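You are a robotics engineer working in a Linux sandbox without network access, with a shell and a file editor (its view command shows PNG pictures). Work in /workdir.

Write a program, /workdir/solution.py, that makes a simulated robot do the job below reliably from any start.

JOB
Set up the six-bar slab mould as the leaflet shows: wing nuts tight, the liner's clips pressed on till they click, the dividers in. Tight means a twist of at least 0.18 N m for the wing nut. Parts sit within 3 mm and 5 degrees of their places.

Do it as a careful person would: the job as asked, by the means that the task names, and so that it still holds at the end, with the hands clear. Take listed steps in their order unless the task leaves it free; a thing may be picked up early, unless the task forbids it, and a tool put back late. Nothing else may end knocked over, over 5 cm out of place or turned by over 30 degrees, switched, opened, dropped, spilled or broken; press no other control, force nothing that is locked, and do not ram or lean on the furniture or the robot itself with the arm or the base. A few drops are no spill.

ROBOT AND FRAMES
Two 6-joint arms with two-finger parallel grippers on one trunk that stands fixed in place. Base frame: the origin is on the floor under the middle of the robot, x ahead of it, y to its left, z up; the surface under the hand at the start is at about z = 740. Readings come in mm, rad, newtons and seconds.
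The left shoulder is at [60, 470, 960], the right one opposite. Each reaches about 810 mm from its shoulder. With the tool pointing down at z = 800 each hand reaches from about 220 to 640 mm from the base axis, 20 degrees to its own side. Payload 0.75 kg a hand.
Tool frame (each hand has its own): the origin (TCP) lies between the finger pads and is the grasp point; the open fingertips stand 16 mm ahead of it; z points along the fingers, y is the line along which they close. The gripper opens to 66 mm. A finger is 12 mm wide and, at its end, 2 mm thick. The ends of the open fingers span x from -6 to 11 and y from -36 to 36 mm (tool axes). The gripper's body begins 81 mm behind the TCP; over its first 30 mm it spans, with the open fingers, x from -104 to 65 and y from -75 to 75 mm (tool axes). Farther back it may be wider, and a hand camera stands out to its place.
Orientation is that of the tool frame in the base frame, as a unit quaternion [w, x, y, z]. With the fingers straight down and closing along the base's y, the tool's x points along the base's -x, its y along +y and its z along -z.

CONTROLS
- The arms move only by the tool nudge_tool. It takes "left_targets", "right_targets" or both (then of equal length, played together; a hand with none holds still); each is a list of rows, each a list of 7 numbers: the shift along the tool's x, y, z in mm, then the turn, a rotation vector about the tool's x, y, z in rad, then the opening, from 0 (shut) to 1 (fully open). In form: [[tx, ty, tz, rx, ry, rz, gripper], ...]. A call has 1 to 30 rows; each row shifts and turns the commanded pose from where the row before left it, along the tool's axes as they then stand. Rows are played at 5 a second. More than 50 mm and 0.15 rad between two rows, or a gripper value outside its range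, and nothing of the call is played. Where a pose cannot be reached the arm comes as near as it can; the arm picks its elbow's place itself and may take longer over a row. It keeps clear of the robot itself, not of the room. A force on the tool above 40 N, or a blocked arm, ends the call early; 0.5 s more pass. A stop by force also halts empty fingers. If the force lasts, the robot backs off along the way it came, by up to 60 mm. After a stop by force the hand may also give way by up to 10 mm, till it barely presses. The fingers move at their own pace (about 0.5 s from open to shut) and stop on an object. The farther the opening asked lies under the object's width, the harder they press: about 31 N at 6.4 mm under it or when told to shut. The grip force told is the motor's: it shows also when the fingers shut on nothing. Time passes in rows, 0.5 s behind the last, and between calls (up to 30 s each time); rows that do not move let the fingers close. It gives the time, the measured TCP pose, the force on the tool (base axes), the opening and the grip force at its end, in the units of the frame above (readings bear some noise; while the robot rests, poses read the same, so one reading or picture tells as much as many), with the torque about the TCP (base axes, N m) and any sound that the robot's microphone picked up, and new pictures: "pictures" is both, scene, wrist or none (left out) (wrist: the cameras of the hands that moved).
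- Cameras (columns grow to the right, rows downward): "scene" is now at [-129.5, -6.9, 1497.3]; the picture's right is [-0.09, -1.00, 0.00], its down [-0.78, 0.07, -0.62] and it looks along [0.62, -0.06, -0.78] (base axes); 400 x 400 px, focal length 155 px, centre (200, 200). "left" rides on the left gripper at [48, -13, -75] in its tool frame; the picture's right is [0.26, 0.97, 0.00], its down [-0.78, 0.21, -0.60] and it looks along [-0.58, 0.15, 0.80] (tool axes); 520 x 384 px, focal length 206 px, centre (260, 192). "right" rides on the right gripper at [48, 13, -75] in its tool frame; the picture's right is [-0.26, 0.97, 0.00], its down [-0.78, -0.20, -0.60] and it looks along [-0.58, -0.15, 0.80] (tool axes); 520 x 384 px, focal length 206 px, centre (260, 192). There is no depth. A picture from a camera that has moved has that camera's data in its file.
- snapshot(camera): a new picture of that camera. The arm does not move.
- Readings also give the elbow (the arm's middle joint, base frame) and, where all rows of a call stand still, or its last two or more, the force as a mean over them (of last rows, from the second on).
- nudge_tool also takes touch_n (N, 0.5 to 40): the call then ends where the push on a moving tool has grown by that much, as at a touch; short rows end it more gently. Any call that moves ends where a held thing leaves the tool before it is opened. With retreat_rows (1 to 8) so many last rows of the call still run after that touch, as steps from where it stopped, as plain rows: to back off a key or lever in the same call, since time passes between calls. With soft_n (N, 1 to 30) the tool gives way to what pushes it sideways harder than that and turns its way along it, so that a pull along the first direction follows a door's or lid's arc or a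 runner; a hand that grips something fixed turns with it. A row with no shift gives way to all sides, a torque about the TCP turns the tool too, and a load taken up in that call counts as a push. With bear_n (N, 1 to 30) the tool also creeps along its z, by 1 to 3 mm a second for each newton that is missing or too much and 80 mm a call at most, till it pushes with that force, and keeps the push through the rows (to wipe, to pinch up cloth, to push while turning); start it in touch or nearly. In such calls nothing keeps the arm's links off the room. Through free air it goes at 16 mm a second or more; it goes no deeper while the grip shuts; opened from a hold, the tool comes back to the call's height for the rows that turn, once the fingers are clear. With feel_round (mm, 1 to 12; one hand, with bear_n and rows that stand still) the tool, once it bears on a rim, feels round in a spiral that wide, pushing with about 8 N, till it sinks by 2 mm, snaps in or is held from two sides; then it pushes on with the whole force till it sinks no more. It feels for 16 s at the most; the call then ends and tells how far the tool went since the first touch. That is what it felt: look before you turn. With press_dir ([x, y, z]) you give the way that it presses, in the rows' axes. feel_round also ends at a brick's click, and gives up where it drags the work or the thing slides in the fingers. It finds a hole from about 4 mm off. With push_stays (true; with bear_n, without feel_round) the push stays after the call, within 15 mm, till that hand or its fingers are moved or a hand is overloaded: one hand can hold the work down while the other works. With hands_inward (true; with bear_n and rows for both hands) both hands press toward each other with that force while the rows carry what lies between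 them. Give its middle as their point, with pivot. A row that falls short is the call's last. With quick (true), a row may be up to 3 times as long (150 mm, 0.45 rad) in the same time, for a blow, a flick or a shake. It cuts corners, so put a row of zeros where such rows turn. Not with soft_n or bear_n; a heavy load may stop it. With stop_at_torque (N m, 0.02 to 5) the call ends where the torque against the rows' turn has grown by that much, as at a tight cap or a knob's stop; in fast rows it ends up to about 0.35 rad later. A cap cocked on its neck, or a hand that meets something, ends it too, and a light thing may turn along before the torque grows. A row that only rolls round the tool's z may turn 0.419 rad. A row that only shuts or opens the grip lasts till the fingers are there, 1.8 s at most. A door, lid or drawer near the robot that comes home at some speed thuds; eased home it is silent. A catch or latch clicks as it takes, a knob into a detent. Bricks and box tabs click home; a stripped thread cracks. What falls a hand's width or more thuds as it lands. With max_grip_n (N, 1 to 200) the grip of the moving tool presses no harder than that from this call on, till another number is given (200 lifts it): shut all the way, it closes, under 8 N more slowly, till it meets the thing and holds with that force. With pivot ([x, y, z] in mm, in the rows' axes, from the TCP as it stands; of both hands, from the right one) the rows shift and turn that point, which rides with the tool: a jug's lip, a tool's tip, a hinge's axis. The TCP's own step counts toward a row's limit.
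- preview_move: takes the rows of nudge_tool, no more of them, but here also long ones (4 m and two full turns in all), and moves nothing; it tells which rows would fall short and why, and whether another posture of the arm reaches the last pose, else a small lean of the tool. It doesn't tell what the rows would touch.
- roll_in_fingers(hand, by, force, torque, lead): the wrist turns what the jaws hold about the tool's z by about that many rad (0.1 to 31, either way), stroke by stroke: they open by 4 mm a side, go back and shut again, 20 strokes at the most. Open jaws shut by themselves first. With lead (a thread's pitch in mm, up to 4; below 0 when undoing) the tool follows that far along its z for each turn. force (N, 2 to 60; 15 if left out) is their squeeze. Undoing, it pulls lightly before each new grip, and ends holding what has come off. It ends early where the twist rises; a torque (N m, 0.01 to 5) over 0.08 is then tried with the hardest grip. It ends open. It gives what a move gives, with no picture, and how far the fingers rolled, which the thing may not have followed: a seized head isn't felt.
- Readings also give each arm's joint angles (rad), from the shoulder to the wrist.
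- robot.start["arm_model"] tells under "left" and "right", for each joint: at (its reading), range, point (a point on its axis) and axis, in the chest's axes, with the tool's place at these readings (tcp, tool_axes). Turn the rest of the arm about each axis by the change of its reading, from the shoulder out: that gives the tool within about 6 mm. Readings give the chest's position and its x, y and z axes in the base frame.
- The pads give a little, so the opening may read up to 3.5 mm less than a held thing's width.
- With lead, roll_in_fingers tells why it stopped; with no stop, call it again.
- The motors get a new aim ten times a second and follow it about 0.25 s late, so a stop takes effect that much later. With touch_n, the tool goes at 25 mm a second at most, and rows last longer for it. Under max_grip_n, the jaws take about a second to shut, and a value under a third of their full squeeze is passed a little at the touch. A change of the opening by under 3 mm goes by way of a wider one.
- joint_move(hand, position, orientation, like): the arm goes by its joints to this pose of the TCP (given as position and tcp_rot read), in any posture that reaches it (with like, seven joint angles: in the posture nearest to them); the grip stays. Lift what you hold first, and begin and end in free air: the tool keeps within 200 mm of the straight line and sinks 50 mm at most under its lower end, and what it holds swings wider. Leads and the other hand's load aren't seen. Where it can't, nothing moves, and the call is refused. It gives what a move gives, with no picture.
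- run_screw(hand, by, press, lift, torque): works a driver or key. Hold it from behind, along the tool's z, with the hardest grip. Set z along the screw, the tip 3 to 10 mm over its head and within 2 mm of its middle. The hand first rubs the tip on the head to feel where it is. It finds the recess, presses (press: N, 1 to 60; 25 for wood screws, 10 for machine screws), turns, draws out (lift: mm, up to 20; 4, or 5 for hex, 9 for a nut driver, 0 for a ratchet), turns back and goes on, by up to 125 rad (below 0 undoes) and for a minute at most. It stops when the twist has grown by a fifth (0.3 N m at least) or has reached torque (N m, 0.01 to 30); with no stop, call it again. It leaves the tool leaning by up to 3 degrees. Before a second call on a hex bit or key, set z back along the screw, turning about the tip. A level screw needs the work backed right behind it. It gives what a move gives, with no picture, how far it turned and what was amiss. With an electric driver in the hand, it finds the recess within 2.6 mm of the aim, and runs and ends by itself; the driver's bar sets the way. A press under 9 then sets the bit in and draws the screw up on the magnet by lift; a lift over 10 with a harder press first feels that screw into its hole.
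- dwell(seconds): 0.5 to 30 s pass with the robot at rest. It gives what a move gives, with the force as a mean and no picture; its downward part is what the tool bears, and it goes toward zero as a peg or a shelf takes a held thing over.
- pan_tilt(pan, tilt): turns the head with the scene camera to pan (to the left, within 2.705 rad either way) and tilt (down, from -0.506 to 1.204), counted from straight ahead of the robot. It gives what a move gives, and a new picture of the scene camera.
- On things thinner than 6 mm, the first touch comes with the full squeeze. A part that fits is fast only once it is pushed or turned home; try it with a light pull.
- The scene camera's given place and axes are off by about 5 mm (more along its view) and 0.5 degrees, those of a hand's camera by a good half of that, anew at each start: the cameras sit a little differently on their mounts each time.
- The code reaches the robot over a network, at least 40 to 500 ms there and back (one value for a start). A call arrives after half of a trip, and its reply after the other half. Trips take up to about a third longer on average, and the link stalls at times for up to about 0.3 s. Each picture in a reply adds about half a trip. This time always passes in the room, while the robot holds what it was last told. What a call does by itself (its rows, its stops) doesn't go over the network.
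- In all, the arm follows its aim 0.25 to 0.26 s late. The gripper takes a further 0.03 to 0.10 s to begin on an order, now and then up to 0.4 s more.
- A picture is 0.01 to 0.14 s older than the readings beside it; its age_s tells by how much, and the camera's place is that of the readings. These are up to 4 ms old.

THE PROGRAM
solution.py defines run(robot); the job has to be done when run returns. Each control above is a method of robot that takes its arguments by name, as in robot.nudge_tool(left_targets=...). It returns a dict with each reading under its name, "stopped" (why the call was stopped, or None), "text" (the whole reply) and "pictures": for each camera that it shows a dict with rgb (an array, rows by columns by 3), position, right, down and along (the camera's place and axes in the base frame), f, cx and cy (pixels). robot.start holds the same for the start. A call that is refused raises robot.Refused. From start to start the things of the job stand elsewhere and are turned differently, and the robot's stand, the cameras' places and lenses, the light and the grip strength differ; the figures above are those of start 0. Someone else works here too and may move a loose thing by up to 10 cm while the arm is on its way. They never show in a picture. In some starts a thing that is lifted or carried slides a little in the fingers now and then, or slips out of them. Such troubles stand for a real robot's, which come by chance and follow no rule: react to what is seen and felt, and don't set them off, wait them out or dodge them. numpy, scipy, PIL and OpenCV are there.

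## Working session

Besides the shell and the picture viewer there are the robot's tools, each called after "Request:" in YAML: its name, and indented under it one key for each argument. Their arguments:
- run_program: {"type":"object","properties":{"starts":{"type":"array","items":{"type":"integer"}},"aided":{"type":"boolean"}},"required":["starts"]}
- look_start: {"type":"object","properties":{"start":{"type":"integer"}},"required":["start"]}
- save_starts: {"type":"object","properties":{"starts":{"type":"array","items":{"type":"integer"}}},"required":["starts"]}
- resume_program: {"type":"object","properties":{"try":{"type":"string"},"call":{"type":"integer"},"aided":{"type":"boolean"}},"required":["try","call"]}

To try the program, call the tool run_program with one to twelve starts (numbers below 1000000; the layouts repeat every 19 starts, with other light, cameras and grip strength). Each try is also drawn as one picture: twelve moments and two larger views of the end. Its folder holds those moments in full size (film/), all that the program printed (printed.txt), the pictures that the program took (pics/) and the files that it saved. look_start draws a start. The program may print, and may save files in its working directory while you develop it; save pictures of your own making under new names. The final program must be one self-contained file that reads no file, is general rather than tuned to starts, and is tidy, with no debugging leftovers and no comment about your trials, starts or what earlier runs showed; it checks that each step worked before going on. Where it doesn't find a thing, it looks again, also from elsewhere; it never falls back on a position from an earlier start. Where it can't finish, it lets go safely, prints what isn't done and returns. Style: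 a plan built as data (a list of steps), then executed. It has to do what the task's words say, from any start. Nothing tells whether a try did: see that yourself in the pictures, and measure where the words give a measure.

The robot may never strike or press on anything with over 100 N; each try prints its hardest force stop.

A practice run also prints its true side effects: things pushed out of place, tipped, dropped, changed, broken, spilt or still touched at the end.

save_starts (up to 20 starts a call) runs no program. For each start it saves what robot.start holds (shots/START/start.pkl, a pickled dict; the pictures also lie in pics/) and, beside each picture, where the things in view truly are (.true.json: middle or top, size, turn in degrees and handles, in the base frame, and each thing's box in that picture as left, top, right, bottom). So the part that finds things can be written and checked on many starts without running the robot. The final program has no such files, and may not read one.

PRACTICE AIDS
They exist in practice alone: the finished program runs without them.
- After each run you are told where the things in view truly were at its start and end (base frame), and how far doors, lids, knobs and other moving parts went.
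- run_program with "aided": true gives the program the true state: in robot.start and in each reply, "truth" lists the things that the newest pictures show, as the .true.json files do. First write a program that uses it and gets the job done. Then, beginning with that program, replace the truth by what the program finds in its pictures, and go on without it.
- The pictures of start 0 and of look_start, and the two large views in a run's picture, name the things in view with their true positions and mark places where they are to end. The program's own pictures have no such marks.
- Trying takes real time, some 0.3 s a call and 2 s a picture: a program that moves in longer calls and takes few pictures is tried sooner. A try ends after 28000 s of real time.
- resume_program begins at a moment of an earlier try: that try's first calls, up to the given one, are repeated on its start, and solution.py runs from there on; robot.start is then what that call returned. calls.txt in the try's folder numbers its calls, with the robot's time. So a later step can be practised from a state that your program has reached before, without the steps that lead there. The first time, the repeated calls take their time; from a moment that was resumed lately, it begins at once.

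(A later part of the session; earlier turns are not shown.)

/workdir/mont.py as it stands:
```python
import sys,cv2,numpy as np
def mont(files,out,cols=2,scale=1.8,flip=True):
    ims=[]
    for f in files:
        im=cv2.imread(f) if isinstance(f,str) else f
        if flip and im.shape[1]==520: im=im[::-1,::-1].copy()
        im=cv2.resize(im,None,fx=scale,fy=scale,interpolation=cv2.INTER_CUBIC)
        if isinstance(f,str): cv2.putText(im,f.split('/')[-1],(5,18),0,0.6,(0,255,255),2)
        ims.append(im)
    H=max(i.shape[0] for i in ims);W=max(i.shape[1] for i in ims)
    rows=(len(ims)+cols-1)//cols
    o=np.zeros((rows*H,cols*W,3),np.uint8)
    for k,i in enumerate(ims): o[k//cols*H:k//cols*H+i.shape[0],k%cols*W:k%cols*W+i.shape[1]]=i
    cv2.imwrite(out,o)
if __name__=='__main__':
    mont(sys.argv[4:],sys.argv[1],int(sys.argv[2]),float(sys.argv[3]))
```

Request:
run_program:
  starts: [306,307,308,309,310,311]
  aided: false

```text
start 306: the program ran to its end; ended at 1696 s after 806 calls; force stops 0; side effects: none; picture: runs/061_start306/film.png
truly, at the start (base frame, mm): long wall middle [482.0, 215.0, 780.0], turned 0.0 degrees; end wall middle [552.0, 330.0, 780.0], turned 0.0 degrees; long wall middle [539.0, 500.0, 771.0], turned 165.0 degrees; end wall middle [552.0, 390.0, 780.0], turned 0.0 degrees; small liner middle [578.0, -376.0, 780.0], turned 119.0 degrees; long divider middle [447.0, -280.0, 780.0], turned -90.0 degrees; short divider middle [402.0, -280.0, 780.0], turned -90.0 degrees; short divider middle [357.0, -280.0, 780.0], turned -90.0 degrees; wing nut middle [356.0, 63.0, 758.0], turned 91.0 degrees; wing nut middle [304.0, 227.0, 749.0], turned -3.0 degrees; wing nut middle [631.0, 265.0, 758.0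], turned 90.0 degrees; wing nut middle [357.0, 487.0, 749.0], turned -127.0 degrees; liner clip middle [352.0, 367.0, 763.0], turned 148.0 degrees; liner clip middle [303.0, -133.0, 754.0], turned -62.0 degrees; liner clip middle [596.0, -177.0, 763.0], turned -36.0 degrees; liner clip middle [295.0, -221.0, 754.0], turned 85.0 degrees
truly, at the end (base frame, mm): long wall middle [448.0, 19.0, 794.0], turned -90.0 degrees; end wall middle [523.0, 121.0, 794.0], turned 0.0 degrees; long wall middle [596.0, 19.0, 794.0], turned 90.0 degrees; end wall middle [521.0, -82.0, 794.0], turned 180.0 degrees; small liner middle [522.0, 19.0, 794.0], turned 90.0 degrees; long divider middle [522.0, 19.0, 795.0], turned -90.0 degrees; short divider middle [522.0, -11.0, 795.0], turned 0.0 degrees; short divider middle [522.0, 50.0, 795.0], turned 0.0 degrees; wing nut middle [449.0, 148.0, 835.0], turned -153.0 degrees; wing nut middle [596.0, -108.0, 835.0], turned -179.0 degrees; wing nut middle [448.0, -108.0, 835.0], turned -71.0 degrees; liner clip middle [594.0, 80.0, 824.0], turned -90.0 degrees; liner clip middle [451.0, -43.0, 824.0], turned 90.0 degrees; liner clip middle [594.0, -44.0, 824.0], turned -91.0 degrees; liner clip middle [451.0, 81.0, 824.0], turned -90.0 degrees
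    0 s  find the parts
   73 s  put on the far long wall
  137 s  put on the near long wall
  184 s  put in the right end wall
  242 s  put in the left end wall
  270 s  start the near left wing nut
  306 s  tighten the near left wing nut
         it is down, and the twist on it has read 0.51 N m
  441 s  start the near right wing nut
  498 s  tighten the near right wing nut
         it is down, and the twist on it has read 0.54 N m
  638 s  start the far left wing nut
  667 s  tighten the far left wing nut
         it is down, and the twist on it has read 0.59 N m
  917 s  start the far right wing nut
  977 s  tighten the far right wing nut
         it is down, and the twist on it has read 0.46 N m
 1350 s  put in the liner
 1384 s  press on the far right clip
 1428 s  press on the far left clip
 1467 s  press on the near right clip
 1520 s  press on the near left clip
 1560 s  put in the long divider
 1592 s  put in the left short divider
 1635 s  put in the right short divider
 1675 s  check the mould
The mould is set up.

start 307: the program ran to its end; ended at 3457 s after 1365 calls; force stops 0; side effects: sm clip2 is still touched; picture: runs/061_start307/film.png
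truly, at the start (base frame, mm): long wall middle [532.0, 165.0, 780.0], turned 0.0 degrees; end wall middle [602.0, 280.0, 780.0], turned 0.0 degrees; long wall middle [653.0, 446.0, 754.0], turned -171.0 degrees; end wall middle [602.0, 340.0, 780.0], turned 0.0 degrees; small liner middle [618.0, -415.0, 780.0], turned 96.0 degrees; long divider middle [497.0, -330.0, 780.0], turned -90.0 degrees; short divider middle [452.0, -330.0, 780.0], turned -90.0 degrees; short divider middle [407.0, -330.0, 780.0], turned -90.0 degrees; wing nut middle [457.0, 315.0, 758.0], turned -119.0 degrees; wing nut middle [569.0, 308.0, 758.0], turned 6.0 degrees; wing nut middle [408.0, 347.0, 758.0], turned -41.0 degrees; wing nut middle [397.0, 95.0, 758.0], turned -157.0 degrees; liner clip middle [480.0, 222.0, 763.0], turned -135.0 degrees; liner clip middle [358.0, 41.0, 754.0], turned -174.0 degrees; liner clip middle [417.0, -107.0, 763.0], turned -41.0 degrees; liner clip middle [364.0, -246.0, 759.0], turned 64.0 degrees
truly, at the end (base frame, mm): long wall middle [652.0, -31.0, 794.0], turned -91.0 degrees; end wall middle [579.0, 70.0, 794.0], turned 0.0 degrees; long wall middle [504.0, -32.0, 794.0], turned 89.0 degrees; end wall middle [576.0, -133.0, 794.0], turned 0.0 degrees; small liner middle [577.0, -32.0, 794.0], turned 90.0 degrees; long divider middle [500.0, -330.0, 780.0], turned -90.0 degrees; short divider middle [455.0, -330.0, 780.0], turned -90.0 degrees; short divider middle [410.0, -329.0, 780.0], turned -90.0 degrees; wing nut middle [504.0, 97.0, 835.0], turned -108.0 degrees; wing nut middle [650.0, -160.0, 835.0], turned 163.0 degrees; wing nut middle [652.0, 96.0, 835.0], turned 134.0 degrees; wing nut middle [502.0, -159.0, 835.0],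 turned 153.0 degrees; liner clip middle [650.0, 30.0, 824.0], turned 88.0 degrees; liner clip middle [648.0, -94.0, 824.0], turned 90.0 degrees; liner clip middle [505.0, -93.0, 824.0], turned -90.0 degrees
he parts
   73 s  put on the far long wall
  154 s  put on the near long wall
  208 s  put in the right end wall
         trouble: the end wall slipped out of the fingers
  260 s  put in the right end wall
  350 s  put in the left end wall
  386 s  start the near left wing nut
  447 s  tighten the near left wing nut
         it is down, and the twist on it has read 0.53 N m
  593 s  start the near right wing nut
  633 s  tighten the near right wing nut
         it is down, and the twist on it has read 0.51 N m
  771 s  start the far left wing nut
  835 s  tighten the far left wing nut
         it is down, and the twist on it has read 0.49 N m
 1371 s  start the far right wing nut
 1436 s  tighten the far right wing nut
         it is down, and the twist on it has read 0.37 N m
 2067 s  put in the liner
         trouble: the liner sticks in the mouth of its seat
 2096 s  put in the liner
         trouble: the liner is not in its place
 2126 s  put in the liner
 2195 s  press on the far right clip
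         trouble: the clip is not where it was
 2234 s  press on the far right clip
 2279 s  press on the far left clip
         trouble: the clip does not hold still in the fingers
 2344 s  press on the far left clip
 2400 s  press on the near right clip
         trouble: the clip is not where it was
 2431 s  press on the near right clip
         trouble: the clip does not go all the way down
 2504 s  press on the near right clip
 2518 s  press on the near left clip
         trouble: the clip slipped out of the fingers
 2579 s  press on the near left clip
         trouble: no clip can be brought to its place
 2652 s  press on the near left clip
         trouble: no clip can be brought to its place
 2748 s  press on the near left clip
         trouble: no clip can be brought to its place
 2845 s  press on the near left clip
         trouble: no clip can be brought to its place
 2943 s  press on the near left clip
         trouble: no clip can be brought to its place
 3037 s  press on the near left clip
         trouble: no clip can be brought to its place
 3136 s  press on the near left clip
         trouble: no clip can be brought to its place
 3230 s  press on the near left clip
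         trouble: no clip can be brought to its place
 3324 s  press on the near left clip
         trouble: no clip can be brought to its place
Not done: press on the near left clip, put in the long divider, put in the left short divider, put in the right short divider, check the mould.

start 308: the program ran to its end; ended at 1559 s after 696 calls; force stops 0; side effects: none; picture: runs/061_start308/film.png
truly, at the start (base frame, mm): long wall middle [432.0, 165.0, 780.0], turned 0.0 degrees; end wall middle [502.0, 280.0, 780.0], turned 0.0 degrees; long wall middle [374.0, 241.0, 780.0], turned 3.0 degrees; end wall middle [502.0, 340.0, 780.0], turned 0.0 degrees; small liner middle [576.0, -370.0, 780.0], turned -175.0 degrees; long divider middle [397.0, -330.0, 780.0], turned -90.0 degrees; short divider middle [352.0, -330.0, 780.0], turned -90.0 degrees; short divider middle [307.0, -330.0, 780.0], turned -90.0 degrees; wing nut middle [485.0, 494.0, 749.0], turned 100.0 degrees; wing nut middle [474.0, 405.0, 752.0], turned -104.0 degrees; wing nut middle [363.0, 388.0, 758.0], turned 31.0 degrees; liner clip middle [314.0, -128.0, 763.0], turned 177.0 degrees; liner clip middle [267.0, -11.0, 759.0], turned 165.0 degrees; liner clip middle [262.0, 80.0, 754.0], turned -1.0 degrees; liner clip middle [261.0, -297.0, 754.0], turned -5.0 degrees; slab mould board middle [432.0, -30.0, 755.0], turned -90.0 degrees
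truly, at the end (base frame, mm): long wall middle [398.0, -30.0, 794.0], turned -91.0 degrees; end wall middle [473.0, 71.0, 794.0], turned 180.0 degrees; long wall middle [546.0, -31.0, 794.0], turned 90.0 degrees; end wall middle [471.0, -132.0, 794.0], turned 0.0 degrees; small liner middle [473.0, -30.0, 794.0], turned -90.0 degrees; long divider middle [473.0, -30.0, 795.0], turned 89.0 degrees; short divider middle [474.0, 1.0, 796.0], turned -1.0 degrees; short divider middle [472.0, -61.0, 795.0], turned -1.0 degrees; wing nut middle [399.0, 98.0, 835.0], turned 131.0 degrees; wing nut middle [397.0, -158.0, 835.0], turned 100.0 degrees; wing nut middle [545.0, -159.0, 835.0], turned -180.0 degrees; liner clip middle [544.0, -93.0, 824.0], turned -90.0 degrees; liner clip middle [545.0, 31.0, 824.0], turned -90.0 degrees; liner clip middle [402.0, 32.0, 824.0], turned 89.0 degrees; liner clip middle [401.0, -92.0, 824.0], turned -91.0 degrees
    0 s  find the parts
   72 s  put on the far long wall
  142 s  put on the near long wall
  180 s  put in the right end wall
  245 s  put in the left end wall
  281 s  start the near left wing nut
  325 s  tighten the near left wing nut
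         it is down, and the twist on it has read 0.66 N m
  472 s  start the near right wing nut
  510 s  tighten the near right wing nut
         it is down, and the twist on it has read 0.57 N m
  658 s  start the far left wing nut
  692 s  tighten the far left wing nut
         it is down, and the twist on it has read 0.53 N m
  924 s  start the far right wing nut
  980 s  tighten the far right wing nut
         it is down, and the twist on it has read 0.51 N m
 1121 s  put in the liner
 1149 s  press on the far right clip
 1193 s  press on the far left clip
 1242 s  press on the near right clip
 1284 s  press on the near left clip
 1404 s  put in the long divider
 1446 s  put in the left short divider
 1497 s  put in the right short divider
 1537 s  check the mould
The mould is set up.

start 309: the program ran to its end; ended at 2255 s after 929 calls; force stops 0; side effects: none; picture: runs/061_start309/film.png
truly, at the start (base frame, mm): long wall middle [482.0, 215.0, 780.0], turned 0.0 degrees; end wall middle [552.0, 330.0, 780.0], turned 0.0 degrees; long wall middle [482.0, 270.0, 780.0], turned 0.0 degrees; end wall middle [552.0, 390.0, 780.0], turned 0.0 degrees; small liner middle [629.0, -352.0, 780.0], turned 17.0 degrees; long divider middle [447.0, -280.0, 780.0], turned -90.0 degrees; short divider middle [402.0, -280.0, 780.0], turned -90.0 degrees; short divider middle [357.0, -280.0, 780.0], turned -90.0 degrees; wing nut middle [602.0, 427.0, 758.0], turned -101.0 degrees; wing nut middle [356.0, 322.0, 758.0], turned -135.0 degrees; liner clip middle [306.0, 394.0, 754.0], turned 110.0 degrees; liner clip middle [388.0, 159.0, 763.0], turned -21.0 degrees; liner clip middle [417.0, 317.0, 763.0], turned 53.0 degrees; liner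 clip middle [307.0, -89.0, 754.0], turned 66.0 degrees; slab mould board middle [482.0, 20.0, 755.0], turned -90.0 degrees; mould base middle [522.0, 20.0, 791.0], turned -90.0 degrees
truly, at the end (base frame, mm): long wall middle [596.0, 21.0, 794.0], turned -90.0 degrees; end wall middle [522.0, 122.0, 794.0], turned 1.0 degrees; long wall middle [449.0, 19.0, 794.0], turned -90.0 degrees; end wall middle [522.0, -81.0, 794.0], turned -179.0 degrees; small liner middle [523.0, 21.0, 794.0], turned 90.0 degrees; long divider middle [522.0, 21.0, 795.0], turned -90.0 degrees; short divider middle [523.0, -9.0, 795.0], turned 0.0 degrees; short divider middle [522.0, 52.0, 795.0], turned -179.0 degrees; wing nut middle [448.0, 148.0, 835.0], turned 10.0 degrees; wing nut middle [596.0, 148.0, 835.0], turned 119.0 degrees; wing nut middle [597.0, -108.0, 835.0], turned -2.0 degrees; wing nut middle [449.0, -108.0, 835.0], turned 98.0 degrees; liner clip middle [451.0, 82.0, 824.0], turned 91.0 degrees; liner clip middle [595.0, -41.0, 824.0], turned -90.0 degrees; liner clip middle [594.0, 83.0, 824.0], turned 92.0 degrees; liner clip middle [452.0, -42.0, 824.0], turned -90.0 degrees
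    0 s  find the parts
   79 s  put on the far long wall
  166 s  put on the near long wall
  220 s  put in the right end wall
  288 s  put in the left end wall
  342 s  start the near left wing nut
  378 s  tighten the near left wing nut
         it is down, and the twist on it has read 0.51 N m
  523 s  start the near right wing nut
  563 s  tighten the near right wing nut
         it is down, and the twist on it has read 0.54 N m
  709 s  start the far left wing nut
  743 s  tighten the far left wing nut
         it is down, and the twist on it has read 0.53 N m
 1010 s  start the far right wing nut
 1076 s  tighten the far right wing nut
         it is down, and the twist on it has read 0.55 N m
 1425 s  put in the liner
 1462 s  press on the far right clip
         trouble: the clip is not where it was
 1519 s  press on the far right clip
 1597 s  press on the far left clip
         trouble: the clip does not go in
 1694 s  press on the far left clip
         trouble: the clip does not go in
 1793 s  press on the far left clip
 1834 s  press on the near right clip
 1914 s  press on the near left clip
         trouble: the clip is not where it was
 1978 s  press on the near left clip
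 2023 s  put in the long divider
 2072 s  put in the left short divider
 2144 s  put in the right short divider
 2197 s  check the mould
         the missing click has come
         trouble: a clip was heard to pop, so the clips were pressed again
 2231 s  check the mould
The mould is set up.

start 310: the program ran to its end; ended at 1783 s after 818 calls; force stops 0; side effects: none; picture: runs/061_start310/film.png
truly, at the start (base frame, mm): long wall middle [492.0, 278.0, 780.0], turned -2.0 degrees; end wall middle [552.0, 330.0, 780.0], turned 0.0 degrees; long wall middle [503.0, 494.0, 771.0], turned 2.0 degrees; end wall middle [552.0, 390.0, 780.0], turned 0.0 degrees; small liner middle [626.0, -320.0, 780.0], turned 106.0 degrees; long divider middle [447.0, -280.0, 780.0], turned -90.0 degrees; short divider middle [402.0, -280.0, 780.0], turned -90.0 degrees; short divider middle [357.0, -280.0, 780.0], turned -90.0 degrees; wing nut middle [470.0, 429.0, 758.0], turned -38.0 degrees; wing nut middle [402.0, 376.0, 758.0], turned -150.0 degrees; liner clip middle [545.0, 219.0, 763.0], turned -178.0 degrees; liner clip middle [305.0, 102.0, 754.0], turned -67.0 degrees; liner clip middle [490.0, -248.0, 763.0], turned 109.0 degrees; liner clip middle [330.0, -140.0, 759.0], turned 75.0 degrees; slab mould board middle [482.0, 20.0, 755.0], turned -90.0 degrees; mould base middle [522.0, 20.0, 791.0], turned -90.0 degrees
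truly, at the end (base frame, mm): long wall middle [596.0, 20.0, 794.0], turned -90.0 degrees; end wall middle [523.0, 122.0, 794.0], turned 0.0 degrees; long wall middle [448.0, 20.0, 794.0], turned -90.0 degrees; end wall middle [521.0, -81.0, 794.0], turned 0.0 degrees; small liner middle [522.0, 21.0, 794.0], turned 90.0 degrees; long divider middle [522.0, 21.0, 795.0], turned -90.0 degrees; short divider middle [522.0, -10.0, 795.0], turned 0.0 degrees; short divider middle [522.0, 50.0, 796.0], turned 0.0 degrees; wing nut middle [597.0, 148.0, 835.0], turned 120.0 degrees; wing nut middle [596.0, -108.0, 835.0], turned 14.0 degrees; wing nut middle [449.0, 148.0, 835.0], turned -14.0 degrees; liner clip middle [593.0, 83.0, 824.0], turned -90.0 degrees; liner clip middle [450.0, 82.0, 824.0], turned 90.0 degrees; liner clip middle [450.0, -42.0, 824.0], turned -90.0 degrees; liner clip middle [593.0, -41.0, 824.0], turned -90.0 degrees
    0 s  find the parts
   76 s  put on the far long wall
  158 s  put on the near long wall
  195 s  put in the right end wall
  257 s  put in the left end wall
  296 s  start the near left wing nut
  329 s  tighten the near left wing nut
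         it is down, and the twist on it has read 0.55 N m
  474 s  start the near right wing nut
  511 s  tighten the near right wing nut
         it is down, and the twist on it has read 0.56 N m
  656 s  start the far left wing nut
         trouble: the wing nut is not where it was
  682 s  start the far left wing nut
  714 s  tighten the far left wing nut
         it is down, and the twist on it has read 0.51 N m
 1017 s  start the far right wing nut
 1080 s  tighten the far right wing nut
         it is down, and the twist on it has read 0.52 N m
 1414 s  put in the liner
 1444 s  press on the far right clip
 1484 s  press on the far left clip
 1525 s  press on the near right clip
 1564 s  press on the near left clip
 1603 s  put in the long divider
 1635 s  put in the left short divider
 1686 s  put in the right short divider
 1746 s  check the mould
The mould is set up.

start 311: the program ran to its end; ended at 1563 s after 611 calls; force stops 0; side effects: none; picture: runs/061_start311/film.png
truly, at the start (base frame, mm): long wall middle [532.0, 215.0, 780.0], turned 0.0 degrees; end wall middle [602.0, 330.0, 780.0], turned 0.0 degrees; long wall middle [532.0, 270.0, 780.0], turned 0.0 degrees; end wall middle [602.0, 390.0, 780.0], turned 0.0 degrees; small liner middle [677.0, -330.0, 780.0], turned -134.0 degrees; long divider middle [497.0, -280.0, 780.0], turned -90.0 degrees; short divider middle [452.0, -280.0, 780.0], turned -90.0 degrees; short divider middle [407.0, -280.0, 780.0], turned -90.0 degrees; wing nut middle [356.0, 376.0, 749.0], turned 91.0 degrees; wing nut middle [544.0, 424.0, 758.0], turned 147.0 degrees; wing nut middle [587.0, 524.0, 749.0], turned -141.0 degrees; wing nut middle [644.0, 430.0, 758.0], turned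 -169.0 degrees; liner clip middle [354.0, 109.0, 754.0], turned 10.0 degrees; liner clip middle [366.0, -118.0, 759.0], turned -90.0 degrees; liner clip middle [355.0, -232.0, 754.0], turned 7.0 degrees; liner clip middle [438.0, 140.0, 763.0], turned -3.0 degrees
truly, at the end (base frame, mm): long wall middle [640.0, 68.0, 805.0], turned -83.0 degrees; end wall middle [556.0, 160.0, 803.0], turned 7.0 degrees; long wall middle [494.0, 51.0, 797.0], turned -84.0 degrees; end wall middle [578.0, -41.0, 799.0], turned -173.0 degrees; small liner middle [675.0, -326.0, 780.0], turned -134.0 degrees; long divider middle [494.0, -278.0, 780.0], turned -89.0 degrees; short divider middle [449.0, -279.0, 780.0], turned -89.0 degrees; short divider middle [404.0, -279.0, 780.0], turned -89.0 degrees; wing nut middle [356.0, 376.0, 749.0], turned 91.0 degrees; wing nut middle [477.0, 178.0, 840.0], turned -171.0 degrees; wing nut middle [648.0, 480.0, 749.0], turned -135.0 degrees; wing nut middle [395.0, 406.0, 758.0], turned 155.0 degrees; liner clip middle [354.0, 109.0, 754.0], turned 10.0 degrees; liner clip middle [366.0, -118.0, 759.0], turned -90.0 degrees; liner clip middle [355.0, -232.0, 754.0], turned 7.0 degrees; liner clip middle [430.0, 141.0, 763.0], turned -2.0 degrees
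    0 s  find the parts
   80 s  put on the far long wall
  194 s  put on the near long wall
  247 s  put in the right end wall
  326 s  put in the left end wall
  365 s  start the near left wing nut
         trouble: the thread of the wing nut does not catch
  461 s  start the near left wing nut
  515 s  tighten the near left wing nut
         trouble: the wing nut is not down yet
  823 s  tighten the near left wing nut
         trouble: the wing nut is not down yet
  915 s  tighten the near left wing nut
         trouble: the wing nut does not show on its stud
  966 s  start the near left wing nut
         trouble: the wing nut turned in the fingers
 1019 s  start the near left wing nut
 1019 s  tighten the near left wing nut
         trouble: the wing nut does not show on its stud
 1075 s  start the near left wing nut
         trouble: the wing nut turned in the fingers
 1137 s  start the near left wing nut
 1137 s  tighten the near left wing nut
         trouble: the wing nut does not show on its stud
 1195 s  start the near left wing nut
         trouble: the wing nut turned in the fingers
 1281 s  start the near left wing nut
 1281 s  tighten the near left wing nut
         trouble: the wing nut does not show on its stud
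 1365 s  start the near left wing nut
         trouble: the wing nut is not where it was
 1421 s  start the near left wing nut
         trouble: the thread of the wing nut does not catch
Not done: start the near left wing nut, tighten the near left wing nut, start the near right wing nut, tighten the near right wing nut, start the far left wing nut, tighten the far left wing nut, start the far right wing nut, tighten the far right wing nut, put in the liner, press on the far right clip, press on the far left clip, press on the near right clip, press on the near left clip, put in the long divider, put in the left short divider, put in the right short divider, check the mould.
```

```bash
cd /workdir; cmp solution.py final_061.py && echo same; ls runs/061_start307 runs/061_start311; echo; cat runs/061_start307/printed.txt | tail -40; echo ------; cat runs/061_start311/printed.txt | tail -40
```

```text
same
runs/061_start307:
calls.txt
film
film.png
pics
printed.txt
solution.py

runs/061_start311:
calls.txt
film
film.png
pics
printed.txt
solution.py

 1371 s  start the far right wing nut
 1436 s  tighten the far right wing nut
         it is down, and the twist on it has read 0.37 N m
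 2067 s  put in the liner
         trouble: the liner sticks in the mouth of its seat
 2096 s  put in the liner
         trouble: the liner is not in its place
 2126 s  put in the liner
 2195 s  press on the far right clip
         trouble: the clip is not where it was
 2234 s  press on the far right clip
 2279 s  press on the far left clip
         trouble: the clip does not hold still in the fingers
 2344 s  press on the far left clip
 2400 s  press on the near right clip
         trouble: the clip is not where it was
 2431 s  press on the near right clip
         trouble: the clip does not go all the way down
 2504 s  press on the near right clip
 2518 s  press on the near left clip
         trouble: the clip slipped out of the fingers
 2579 s  press on the near left clip
         trouble: no clip can be brought to its place
 2652 s  press on the near left clip
         trouble: no clip can be brought to its place
 2748 s  press on the near left clip
         trouble: no clip can be brought to its place
 2845 s  press on the near left clip
         trouble: no clip can be brought to its place
 2943 s  press on the near left clip
         trouble: no clip can be brought to its place
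 3037 s  press on the near left clip
         trouble: no clip can be brought to its place
 3136 s  press on the near left clip
         trouble: no clip can be brought to its place
 3230 s  press on the near left clip
         trouble: no clip can be brought to its place
 3324 s  press on the near left clip
         trouble: no clip can be brought to its place
Not done: press on the near left clip, put in the long divider, put in the left short divider, put in the right short divider, check the mould.
------
    0 s  find the parts
   80 s  put on the far long wall
  194 s  put on the near long wall
  247 s  put in the right end wall
  326 s  put in the left end wall
  365 s  start the near left wing nut
         trouble: the thread of the wing nut does not catch
  461 s  start the near left wing nut
  515 s  tighten the near left wing nut
         trouble: the wing nut is not down yet
  823 s  tighten the near left wing nut
         trouble: the wing nut is not down yet
  915 s  tighten the near left wing nut
         trouble: the wing nut does not show on its stud
  966 s  start the near left wing nut
         trouble: the wing nut turned in the fingers
 1019 s  start the near left wing nut
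 1019 s  tighten the near left wing nut
         trouble: the wing nut does not show on its stud
 1075 s  start the near left wing nut
         trouble: the wing nut turned in the fingers
 1137 s  start the near left wing nut
 1137 s  tighten the near left wing nut
         trouble: the wing nut does not show on its stud
 1195 s  start the near left wing nut
         trouble: the wing nut turned in the fingers
 1281 s  start the near left wing nut
 1281 s  tighten the near left wing nut
         trouble: the wing nut does not show on its stud
 1365 s  start the near left wing nut
         trouble: the wing nut is not where it was
 1421 s  start the near left wing nut
         trouble: the thread of the wing nut does not catch
Not done: start the near left wing nut, tighten the near left wing nut, start the near right wing nut, tighten the near right wing nut, start the far left wing nut, tighten the far left wing nut, start the far right wing nut, tighten the far right wing nut, put in the liner, press on the far right clip, press on the far left clip, press on the near right clip, press on the near left clip, put in the long divider, put in the left short divider, put in the right short divider, check the mould.
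```

View /workdir/runs/061_start307/film.png

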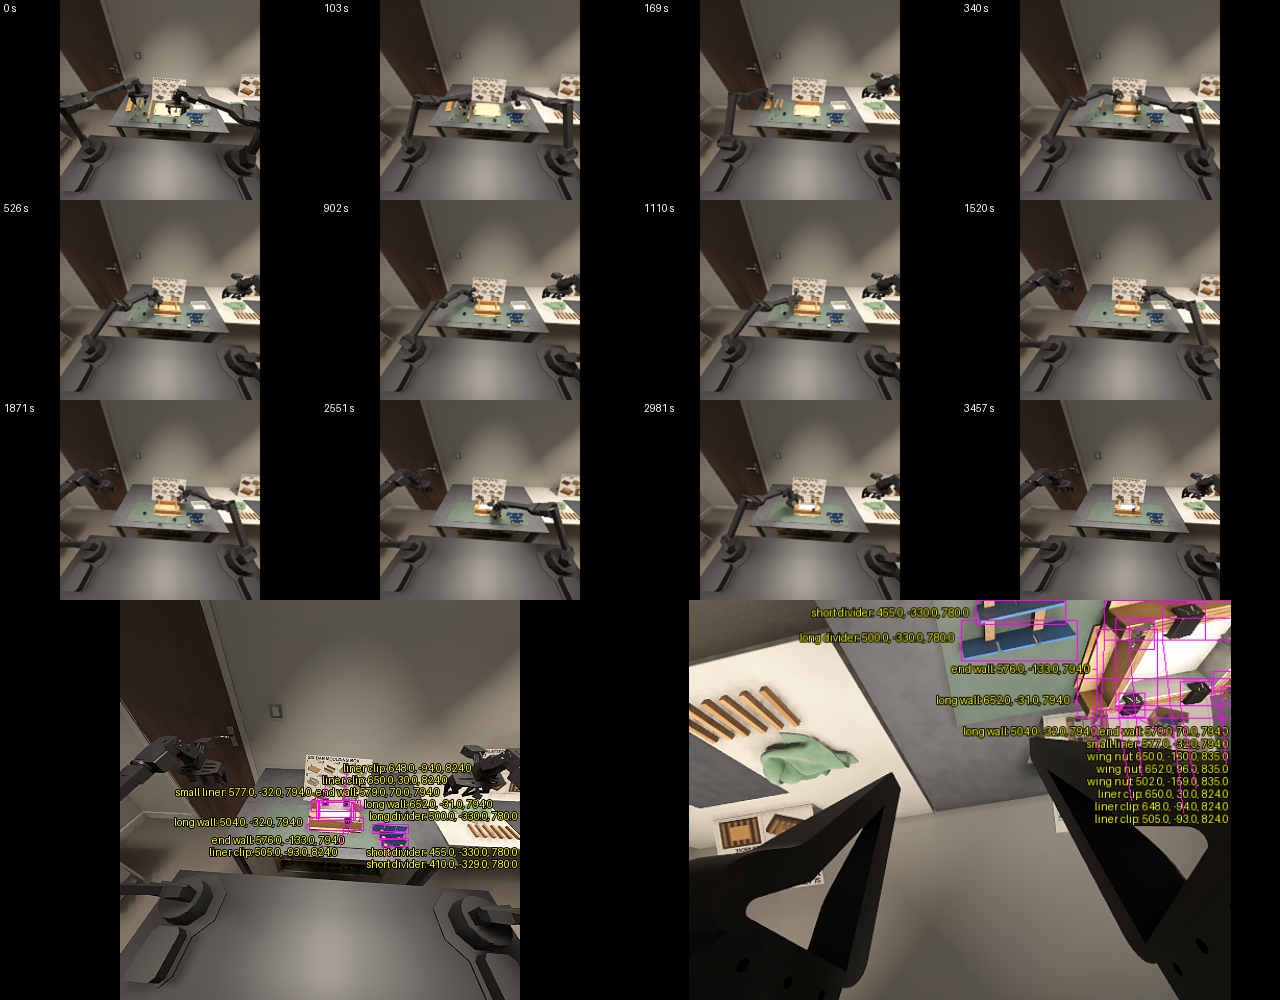

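View /workdir/runs/061_start311/film.png

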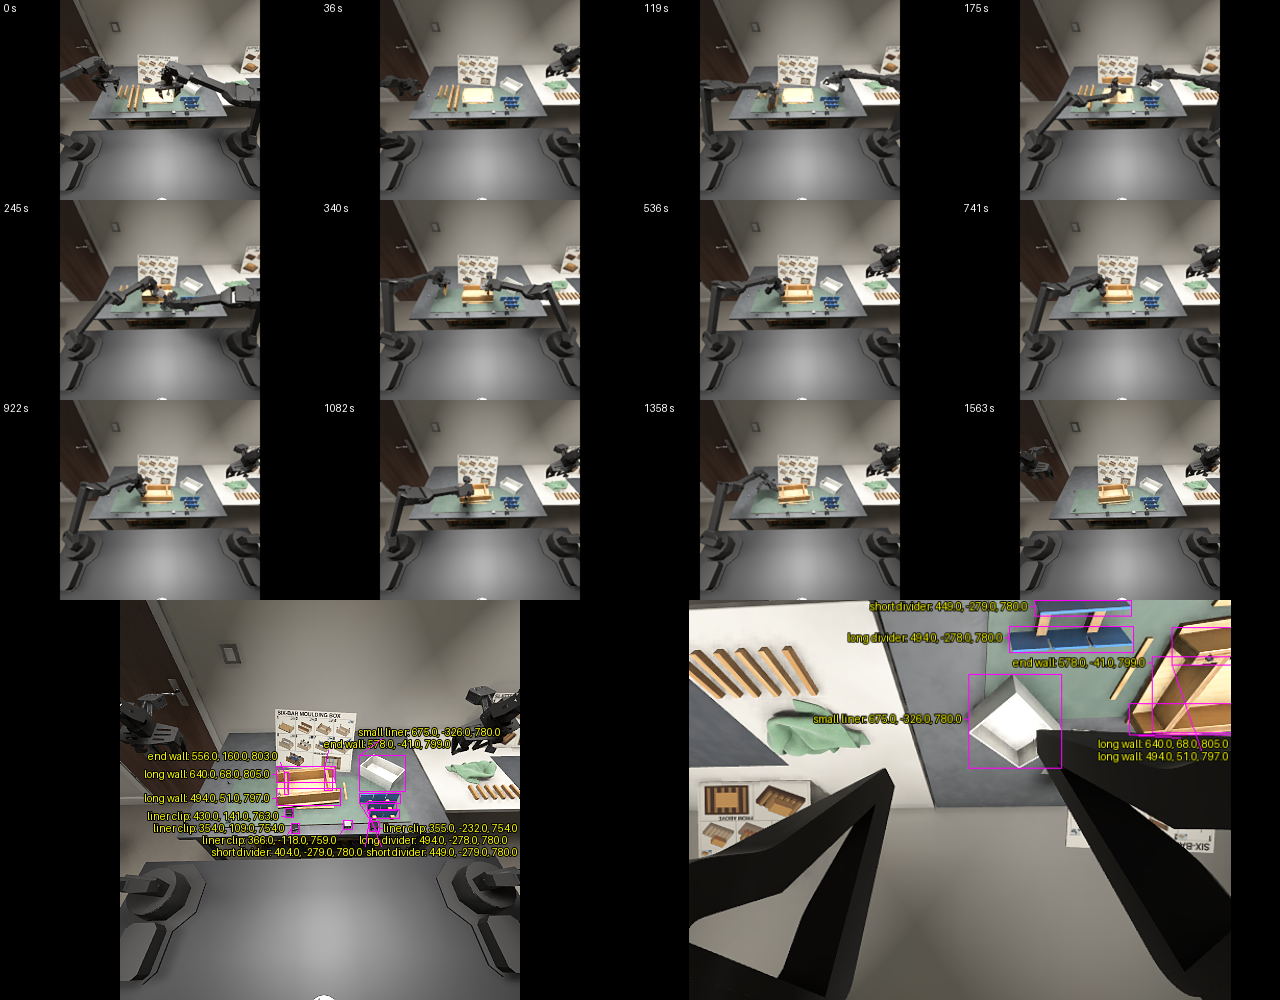

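```bash
cd /workdir; head -20 runs/061_start307/printed.txt; ls runs/061_start307/pics | tail -6; ls runs/061_start307/film; tail -12 runs/061_start307/calls.txt | cut -c1-200; grep -n -i "slipp\|turned in\|hold still" runs/06[01]_start3*/printed.txt
```

```text
    0 s  find the parts
   73 s  put on the far long wall
  154 s  put on the near long wall
  208 s  put in the right end wall
         trouble: the end wall slipped out of the fingers
  260 s  put in the right end wall
  350 s  put in the left end wall
  386 s  start the near left wing nut
  447 s  tighten the near left wing nut
         it is down, and the twist on it has read 0.53 N m
  593 s  start the near right wing nut
  633 s  tighten the near right wing nut
         it is down, and the twist on it has read 0.51 N m
  771 s  start the far left wing nut
  835 s  tighten the far left wing nut
         it is down, and the twist on it has read 0.49 N m
 1371 s  start the far right wing nut
 1436 s  tighten the far right wing nut
         it is down, and the twist on it has read 0.37 N m
 2067 s  put in the liner
996_right.json
996_right.png
997_right.json
997_right.png
998_right.json
998_right.png
00_0s.png
01_103s.png
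02_169s.png
03_340s.png
04_526s.png
05_902s.png
06_1110s.png
07_1520s.png
08_1871s.png
09_2551s.png
10_2981s.png
11_3457s.png
1354 3390.9 s nudge_tool
1355 3394.4 s nudge_tool
1356 3397.0 s nudge_tool
1357 3400.2 s nudge_tool
1358 3402.7 s nudge_tool
1359 3405.2 s nudge_tool
1360 3409.0 s nudge_tool
1361 3411.6 s nudge_tool
1362 3415.5 s nudge_tool
1363 3418.4 s nudge_tool
1364 3423.8 s nudge_tool
1365 3456.9 s nudge_tool
runs/060_start302/printed.txt:3:         trouble: the long wall slipped out of the fingers
runs/061_start307/printed.txt:5:         trouble: the end wall slipped out of the fingers
runs/061_start307/printed.txt:29:         trouble: the clip does not hold still in the fingers
runs/061_start307/printed.txt:37:         trouble: the clip slipped out of the fingers
runs/061_start311/printed.txt:16:         trouble: the wing nut turned in the fingers
runs/061_start311/printed.txt:21:         trouble: the wing nut turned in the fingers
runs/061_start311/printed.txt:26:         trouble: the wing nut turned in the fingers
```

```bash
cd /workdir; ls runs/061_start307/pics/*_left.png | sort -t/ -k4 -n | tail -3; L=$(ls runs/061_start307/pics | grep _left.png | sort -n | tail -2 | sed 's#^#runs/061_start307/pics/#'); R=$(ls runs/061_start307/pics | grep _right.png | sort -n | tail -2 | sed 's#^#runs/061_start307/pics/#'); echo $L $R; python3 mont.py /tmp/e307.png 2 1.0 $L $R; awk '$2>2515 && $2<2590' runs/061_start307/calls.txt | tr '\n' ';'; echo; ls runs/061_start307/pics | grep png | sort -n | awk -F_ '$1>1000' | head -120 | tr '\n' ' '; cat runs/061_start307/pics/998_right.json | head -c 600; echo; awk '$2>360 && $2<970' runs/061_start311/calls.txt | tr '\n' ';' | head -c 6000
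```

```text
runs/061_start307/pics/1425_left.png
runs/061_start307/pics/1426_left.png
runs/061_start307/pics/1427_left.png
runs/061_start307/pics/1426_left.png runs/061_start307/pics/1427_left.png runs/061_start307/pics/1437_right.png runs/061_start307/pics/1438_right.png
1148 2516.2 s nudge_tool;1149 2517.5 s nudge_tool;1150 2517.6 s snapshot;1151 2520.5 s nudge_tool;1152 2524.2 s nudge_tool;1153 2530.6 s nudge_tool;1154 2533.7 s nudge_tool;1155 2544.6 s nudge_tool;1156 2546.2 s nudge_tool;1157 2548.4 s nudge_tool;1158 2549.8 s nudge_tool;1159 2551.3 s nudge_tool;1160 2557.6 s nudge_tool;1161 2560.1 s nudge_tool;1162 2562.7 s nudge_tool;1163 2566.0 s nudge_tool;1164 2570.9 s nudge_tool;1165 2574.5 s nudge_tool;1166 2579.1 s nudge_tool;1167 2589.0 s nudge_tool;
1004_right.png 1005_right.png 1011_right.png 1012_right.png 1017_right.png 1018_right.png 1019_right.png 1020_right.png 1021_right.png 1025_right.png 1026_right.png 1027_right.png 1028_right.png 1030_right.png 1032_right.png 1035_right.png 1036_right.png 1038_right.png 1040_right.png 1045_right.png 1046_right.png 1047_right.png 1048_right.png 1049_right.png 1050_right.png 1051_right.png 1052_right.png 1055_right.png 1059_right.png 1060_right.png 1061_right.png 1062_right.png 1064_right.png 1066_right.png 1067_left.png 1068_right.png 1069_left.png 1070_right.png 1071_left.png 1074_right.png 1075_left.png 1077_right.png 1078_left.png 1083_right.png 1084_left.png 1085_right.png 1086_right.png 1087_right.png 1088_right.png 1089_left.png 1091_left.png 1092_left.png 1093_left.png 1094_left.png 1096_right.png 1097_right.png 1100_right.png 1101_right.png 1102_right.png 1103_right.png 1104_right.png 1106_right.png 1111_right.png 1112_left.png 1113_left.png 1114_left.png 1115_left.png 1119_left.png 1122_left.png 1123_left.png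 1124_left.png 1125_left.png 1128_left.png 1133_left.png 1134_left.png 1135_left.png 1136_left.png 1137_left.png 1138_left.png 1139_left.png 1142_left.png 1143_left.png 1144_left.png 1145_left.png 1146_left.png 1148_left.png 1150_left.png 1162_left.png 1163_right.png 1164_right.png 1165_right.png 1166_right.png 1170_right.png 1171_right.png 1172_right.png 1173_right.png 1174_right.png 1175_right.png 1176_right.png 1179_right.png 1181_right.png 1182_right.png 1183_right.png 1185_right.png 1190_right.png 1191_right.png 1196_right.png 1197_right.png 1202_right.png 1203_right.png 1209_right.png 1210_right.png 1211_right.png 1218_right.png 1219_right.png 1220_right.png 1221_right.png 1222_right.png 1223_right.png 1224_right.png {"position": [525.9, -157.4, 888.8], "right": [0.169, 0.9732, 0.156], "down": [0.1222, -0.1777, 0.9764], "along": [0.9781, -0.146, -0.1489], "f": 205.7, "cx": 260.0, "cy": 192.0, "age_s": 0.02}
152 360.4 s nudge_tool;153 361.7 s nudge_tool;154 363.2 s nudge_tool;155 364.6 s nudge_tool;156 365.0 s snapshot;157 365.9 s snapshot;158 371.4 s nudge_tool;159 375.1 s nudge_tool;160 379.6 s nudge_tool;161 381.2 s nudge_tool;162 383.1 s nudge_tool;163 384.8 s nudge_tool;164 386.5 s nudge_tool;165 389.9 s nudge_tool;166 392.1 s nudge_tool;167 393.7 s nudge_tool;168 395.3 s nudge_tool;169 397.6 s nudge_tool;170 403.4 s nudge_tool;171 405.7 s nudge_tool;172 407.6 s nudge_tool;173 409.8 s nudge_tool;174 411.8 s nudge_tool;175 413.8 s nudge_tool;176 416.2 s nudge_tool;177 421.9 s nudge_tool;178 424.2 s nudge_tool;179 426.0 s nudge_tool;180 428.3 s nudge_tool;181 430.4 s nudge_tool;182 436.1 s nudge_tool;183 438.4 s nudge_tool;184 440.3 s nudge_tool;185 442.6 s nudge_tool;186 444.9 s nudge_tool;187 447.3 s nudge_tool;188 449.1 s nudge_tool;189 451.4 s nudge_tool;190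 453.7 s nudge_tool;191 456.0 s nudge_tool;192 457.9 s nudge_tool;193 459.6 s nudge_tool;194 461.3 s nudge_tool;195 466.0 s nudge_tool;196 468.5 s nudge_tool;197 470.7 s nudge_tool;198 472.7 s nudge_tool;199 476.0 s nudge_tool;200 481.7 s nudge_tool;201 483.9 s nudge_tool;202 486.2 s nudge_tool;203 488.4 s nudge_tool;204 491.0 s nudge_tool;205 492.3 s snapshot;206 493.9 s nudge_tool;207 495.1 s snapshot;208 496.7 s nudge_tool;209 498.0 s snapshot;210 500.0 s nudge_tool;211 505.7 s nudge_tool;212 508.0 s nudge_tool;213 509.8 s nudge_tool;214 511.1 s nudge_tool;215 512.4 s nudge_tool;216 513.9 s nudge_tool;217 515.4 s nudge_tool;218 519.0 s nudge_tool;219 521.1 s nudge_tool;220 523.7 s nudge_tool;221 527.2 s nudge_tool;222 528.7 s nudge_tool;223 530.0 s nudge_tool;224 532.2 s nudge_tool;225 535.8 s nudge_tool;226 541.2 s nudge_tool;227 542.6 s nudge_tool;228 543.9 s nudge_tool;229 549.3 s nudge_tool;230 552.6 s nudge_tool;231 557.9 s nudge_tool;232 559.4 s nudge_tool;233 560.7 s nudge_tool;234 565.5 s nudge_tool;235 568.2 s nudge_tool;236 571.4 s nudge_tool;237 576.5 s nudge_tool;238 578.0 s nudge_tool;239 579.3 s nudge_tool;240 584.3 s nudge_tool;241 587.5 s nudge_tool;242 592.4 s nudge_tool;243 593.8 s nudge_tool;244 595.1 s nudge_tool;245 600.5 s nudge_tool;246 603.8 s nudge_tool;247 609.7 s nudge_tool;248 611.3 s nudge_tool;249 612.6 s nudge_tool;250 617.4 s nudge_tool;251 619.9 s nudge_tool;252 623.4 s nudge_tool;253 626.3 s nudge_tool;254 627.5 s joint_move;255 628.9 s nudge_tool;256 630.4 s nudge_tool;257 631.8 s nudge_tool;258 633.3 s nudge_tool;259 634.8 s nudge_tool;260 636.1 s nudge_tool;261 639.3 s nudge_tool;262 642.1 s nudge_tool;263 644.9 s nudge_tool;264 647.4 s nudge_tool;265 648.5 s joint_move;266 650.0 s nudge_tool;267 651.5 s nudge_tool;268 653.0 s nudge_tool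;269 654.4 s nudge_tool;270 655.9 s nudge_tool;271 657.4 s nudge_tool;272 658.8 s nudge_tool;273 660.4 s nudge_tool;274 661.6 s nudge_tool;275 664.8 s nudge_tool;276 667.2 s nudge_tool;277 670.2 s nudge_tool;278 671.7 s nudge_tool;279 672.9 s nudge_tool;280 674.3 s nudge_tool;281 677.6 s nudge_tool;282 679.1 s nudge_tool;283 680.5 s nudge_tool;284 681.9 s nudge_tool;285 685.6 s nudge_tool;286 687.0 s nudge_tool;287 688.3 s nudge_tool;288 689.7 s nudge_tool;289 693.1 s nudge_tool;290 694.6 s nudge_tool;291 695.9 s nudge_tool;292 697.4 s nudge_tool;293 700.6 s nudge_tool;294 702.0 s nudge_tool;295 703.3 s nudge_tool;296 705.5 s nudge_tool;297 708.6 s nudge_tool;298 710.1 s nudge_tool;299 711.4 s nudge_tool;300 713.5 s nudge_tool;301 717.4 s nudge_tool;302 718.8 s nudge_tool;303 720.1 s nudge_tool;304 721.5 s nudge_tool;305 724.9 s nudge_tool;306 726.4 s nudge_tool;307 727.7 s nudge_tool;308 729.9 s nudge_tool;309 733.2 s nudge_tool;310 734.6 s nudge_tool;311 735.9 s nudge_tool;312 738.1 s nudge_tool;313 741.5 s nudge_tool;314 743.0 s nudge_tool;315 744.2 s nudge_tool;316 746.3 s nudge_tool;317 749.3 s nudge_tool;318 750.8 s nudge_tool;319 752.0 s nudge_tool;320 753.4 s nudge_tool;321 756.6 s nudge_tool;322 758.1 s nudge_tool;323 759.4 s nudge_tool;324 761.9 s nudge_tool;325 765.1 s nudge_tool;326 766.6 s nudge_tool;327 767.9 s nudge_tool;328 769.9 s nudge_tool;329 773.0 s nudge_tool;330 780.3 s nudge_tool;331 781.8 s nudge_tool;332 783.1 s nudge_tool;333 787.2 s nudge_tool;334 789.8 s nudge_tool;335 792.8 s nudge_tool;336 802.0 s nudge_tool;337 806.6 s nudge_tool;338 807.7 s joint_move;339 809.1 s nudge_tool;340 810.6 s nudge_tool;341 812.1 s nudge_tool;342 813.4 s nudge_tool;343 815.9 s nudge_tool;344 819.2 s nudge_tool;345 821.2 s nudge_tool;346 822.7 s nudge_tool;347 828.0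 s nudge_tool;348 831.2 s nudge_tool;349 833.2 s nudge_tool;350 834.3 s joint_move;351 836.0 s nudge_tool;352 837.4 s nudge_tool;353 838.9 s nudge_tool;354 840.4 s nudge_tool;355 841.9 s nudge_tool;356 843.3 s nudge_tool;357 844.8 s nudge_tool;358 846.3 s nudge_tool;359 847.7 s nudge_tool;360 849.2 s nudge_tool;361 850.7 s nudge_tool;362 852.1 s nudge_tool;363 854.1 s nudge_tool;364 855.4 s nudge_tool;365 858.5 s nudge_tool;366 861.3 s nudge_tool;367 864.5 s nudge_tool;368 867.0 s nudge_tool;369 868.1 s joint_move;370 869.6 s nudge_tool;371 871.1 s nudge_tool;372 872.6 s nudge_tool;373 873.9 s nudge_tool;374 877.0 s nudge_tool;375 880.3 s nudge_tool;376 883.4 s nudge_tool;377 886.4 s nudge_tool;378 887.9 s nudge_tool;379 889.6 s nudge_tool;380 890.9 s nudge_tool;381 893.1 s nudge_tool;382 895.5 s nudge_tool;383 898.8 s nudge_tool;384 901.5 s nudge_tool;385 903.0 s nudge_tool;386 904.7 s nudge_tool;387 905.9 s nudge_tool;388 908.1 s nudge_tool;389 911.3 s nudge_tool;390 914.7 s nudge_tool;391 918.3 s nudge_tool;392 921.5 s nudge_tool;393 926.5 s nudge_tool;394 927.5 s joint_move;395 929.0 s nudge_tool;396 930.5 s nudge_tool;397 932.0 s nudge_tool;398 933.5 s nudge_tool;399 935.0 s nudge_tool;400 936.4 s nudge_tool;401 940.2 s nudge_tool;402 943.0 s nudge_tool;403 947.3 s nudge_tool;404 950.7 s nudge_tool;405 954.3 s nudge_tool;406 959.3 s nudge_tool;407 962.7 s nudge_tool;408 966.3 s nudge_tool;
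```

View /tmp/e307.png

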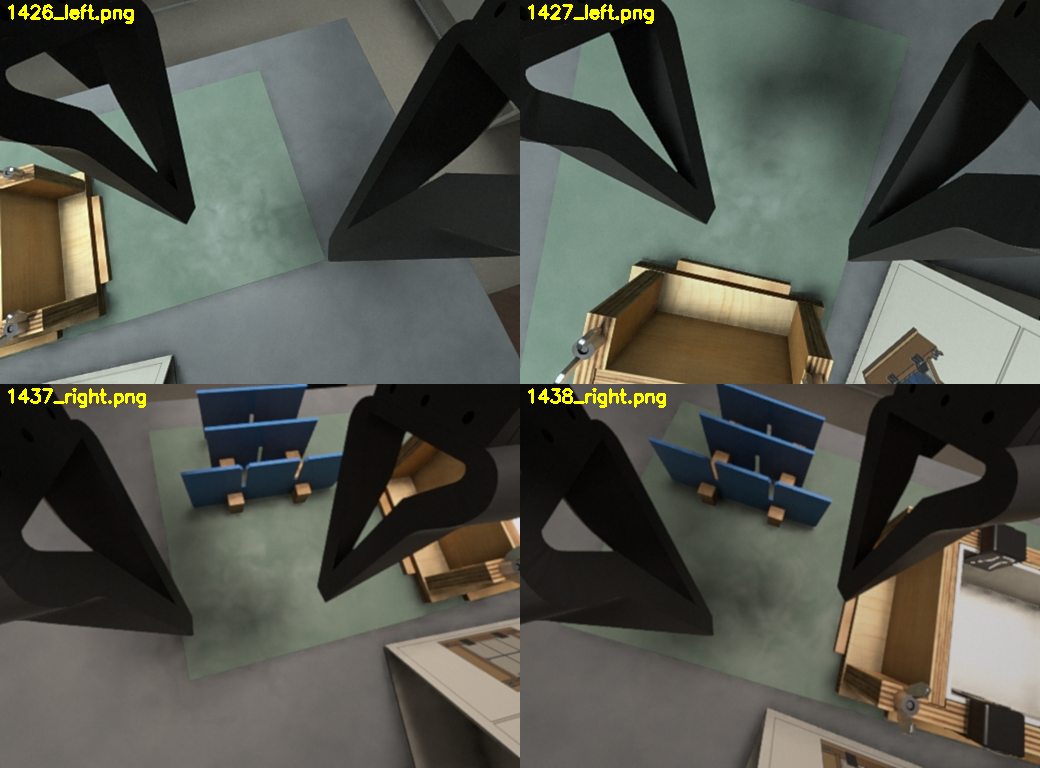

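```bash
cd /workdir; ls runs/061_start307/pics | grep png | sort -n | awk -F_ '$1>1210 && $1<1260' | tr '\n' ' '; echo; F=$(ls runs/061_start307/pics | grep png | sort -n | awk -F_ '$1>=1220 && $1<1245' | head -16 | sed 's#^#runs/061_start307/pics/#'); python3 mont.py /tmp/f307.png 4 0.7 $F; ls runs/061_start311/pics | grep png | sort -n | awk -F_ '$1>215 && $1<440' | tr '\n' ' '
```

```text
1211_right.png 1218_right.png 1219_right.png 1220_right.png 1221_right.png 1222_right.png 1223_right.png 1224_right.png 1227_right.png 1229_right.png 1230_right.png 1231_right.png 1232_right.png 1233_right.png 1234_right.png 1235_right.png 1237_left.png 1238_left.png 1239_left.png 1240_left.png 1241_left.png 1242_left.png 1243_left.png 1244_left.png 1245_left.png 1246_left.png 1248_right.png 1249_right.png 1250_right.png 1251_right.png 1252_right.png 1253_right.png 1254_right.png 1255_right.png 1256_right.png 1257_right.png 1259_left.png 
220_left.png 225_left.png 231_left.png 232_left.png 233_left.png 234_left.png 240_right.png 241_left.png 242_right.png 243_left.png 244_right.png 245_left.png 246_right.png 257_left.png 258_left.png 262_left.png 268_left.png 273_left.png 275_left.png 280_left.png 285_left.png 291_left.png 292_left.png 303_left.png 304_left.png 317_left.png 318_left.png 323_left.png 327_left.png 331_left.png 335_left.png 340_left.png 344_left.png 348_left.png 352_left.png 356_left.png 361_left.png 365_left.png 369_left.png 373_left.png 379_left.png 380_left.png 389_left.png 390_left.png 393_left.png 412_left.png 413_left.png 422_left.png 423_left.png 429_left.png 430_left.png 436_left.png 437_left.png 438_left.png 439_left.png 
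```

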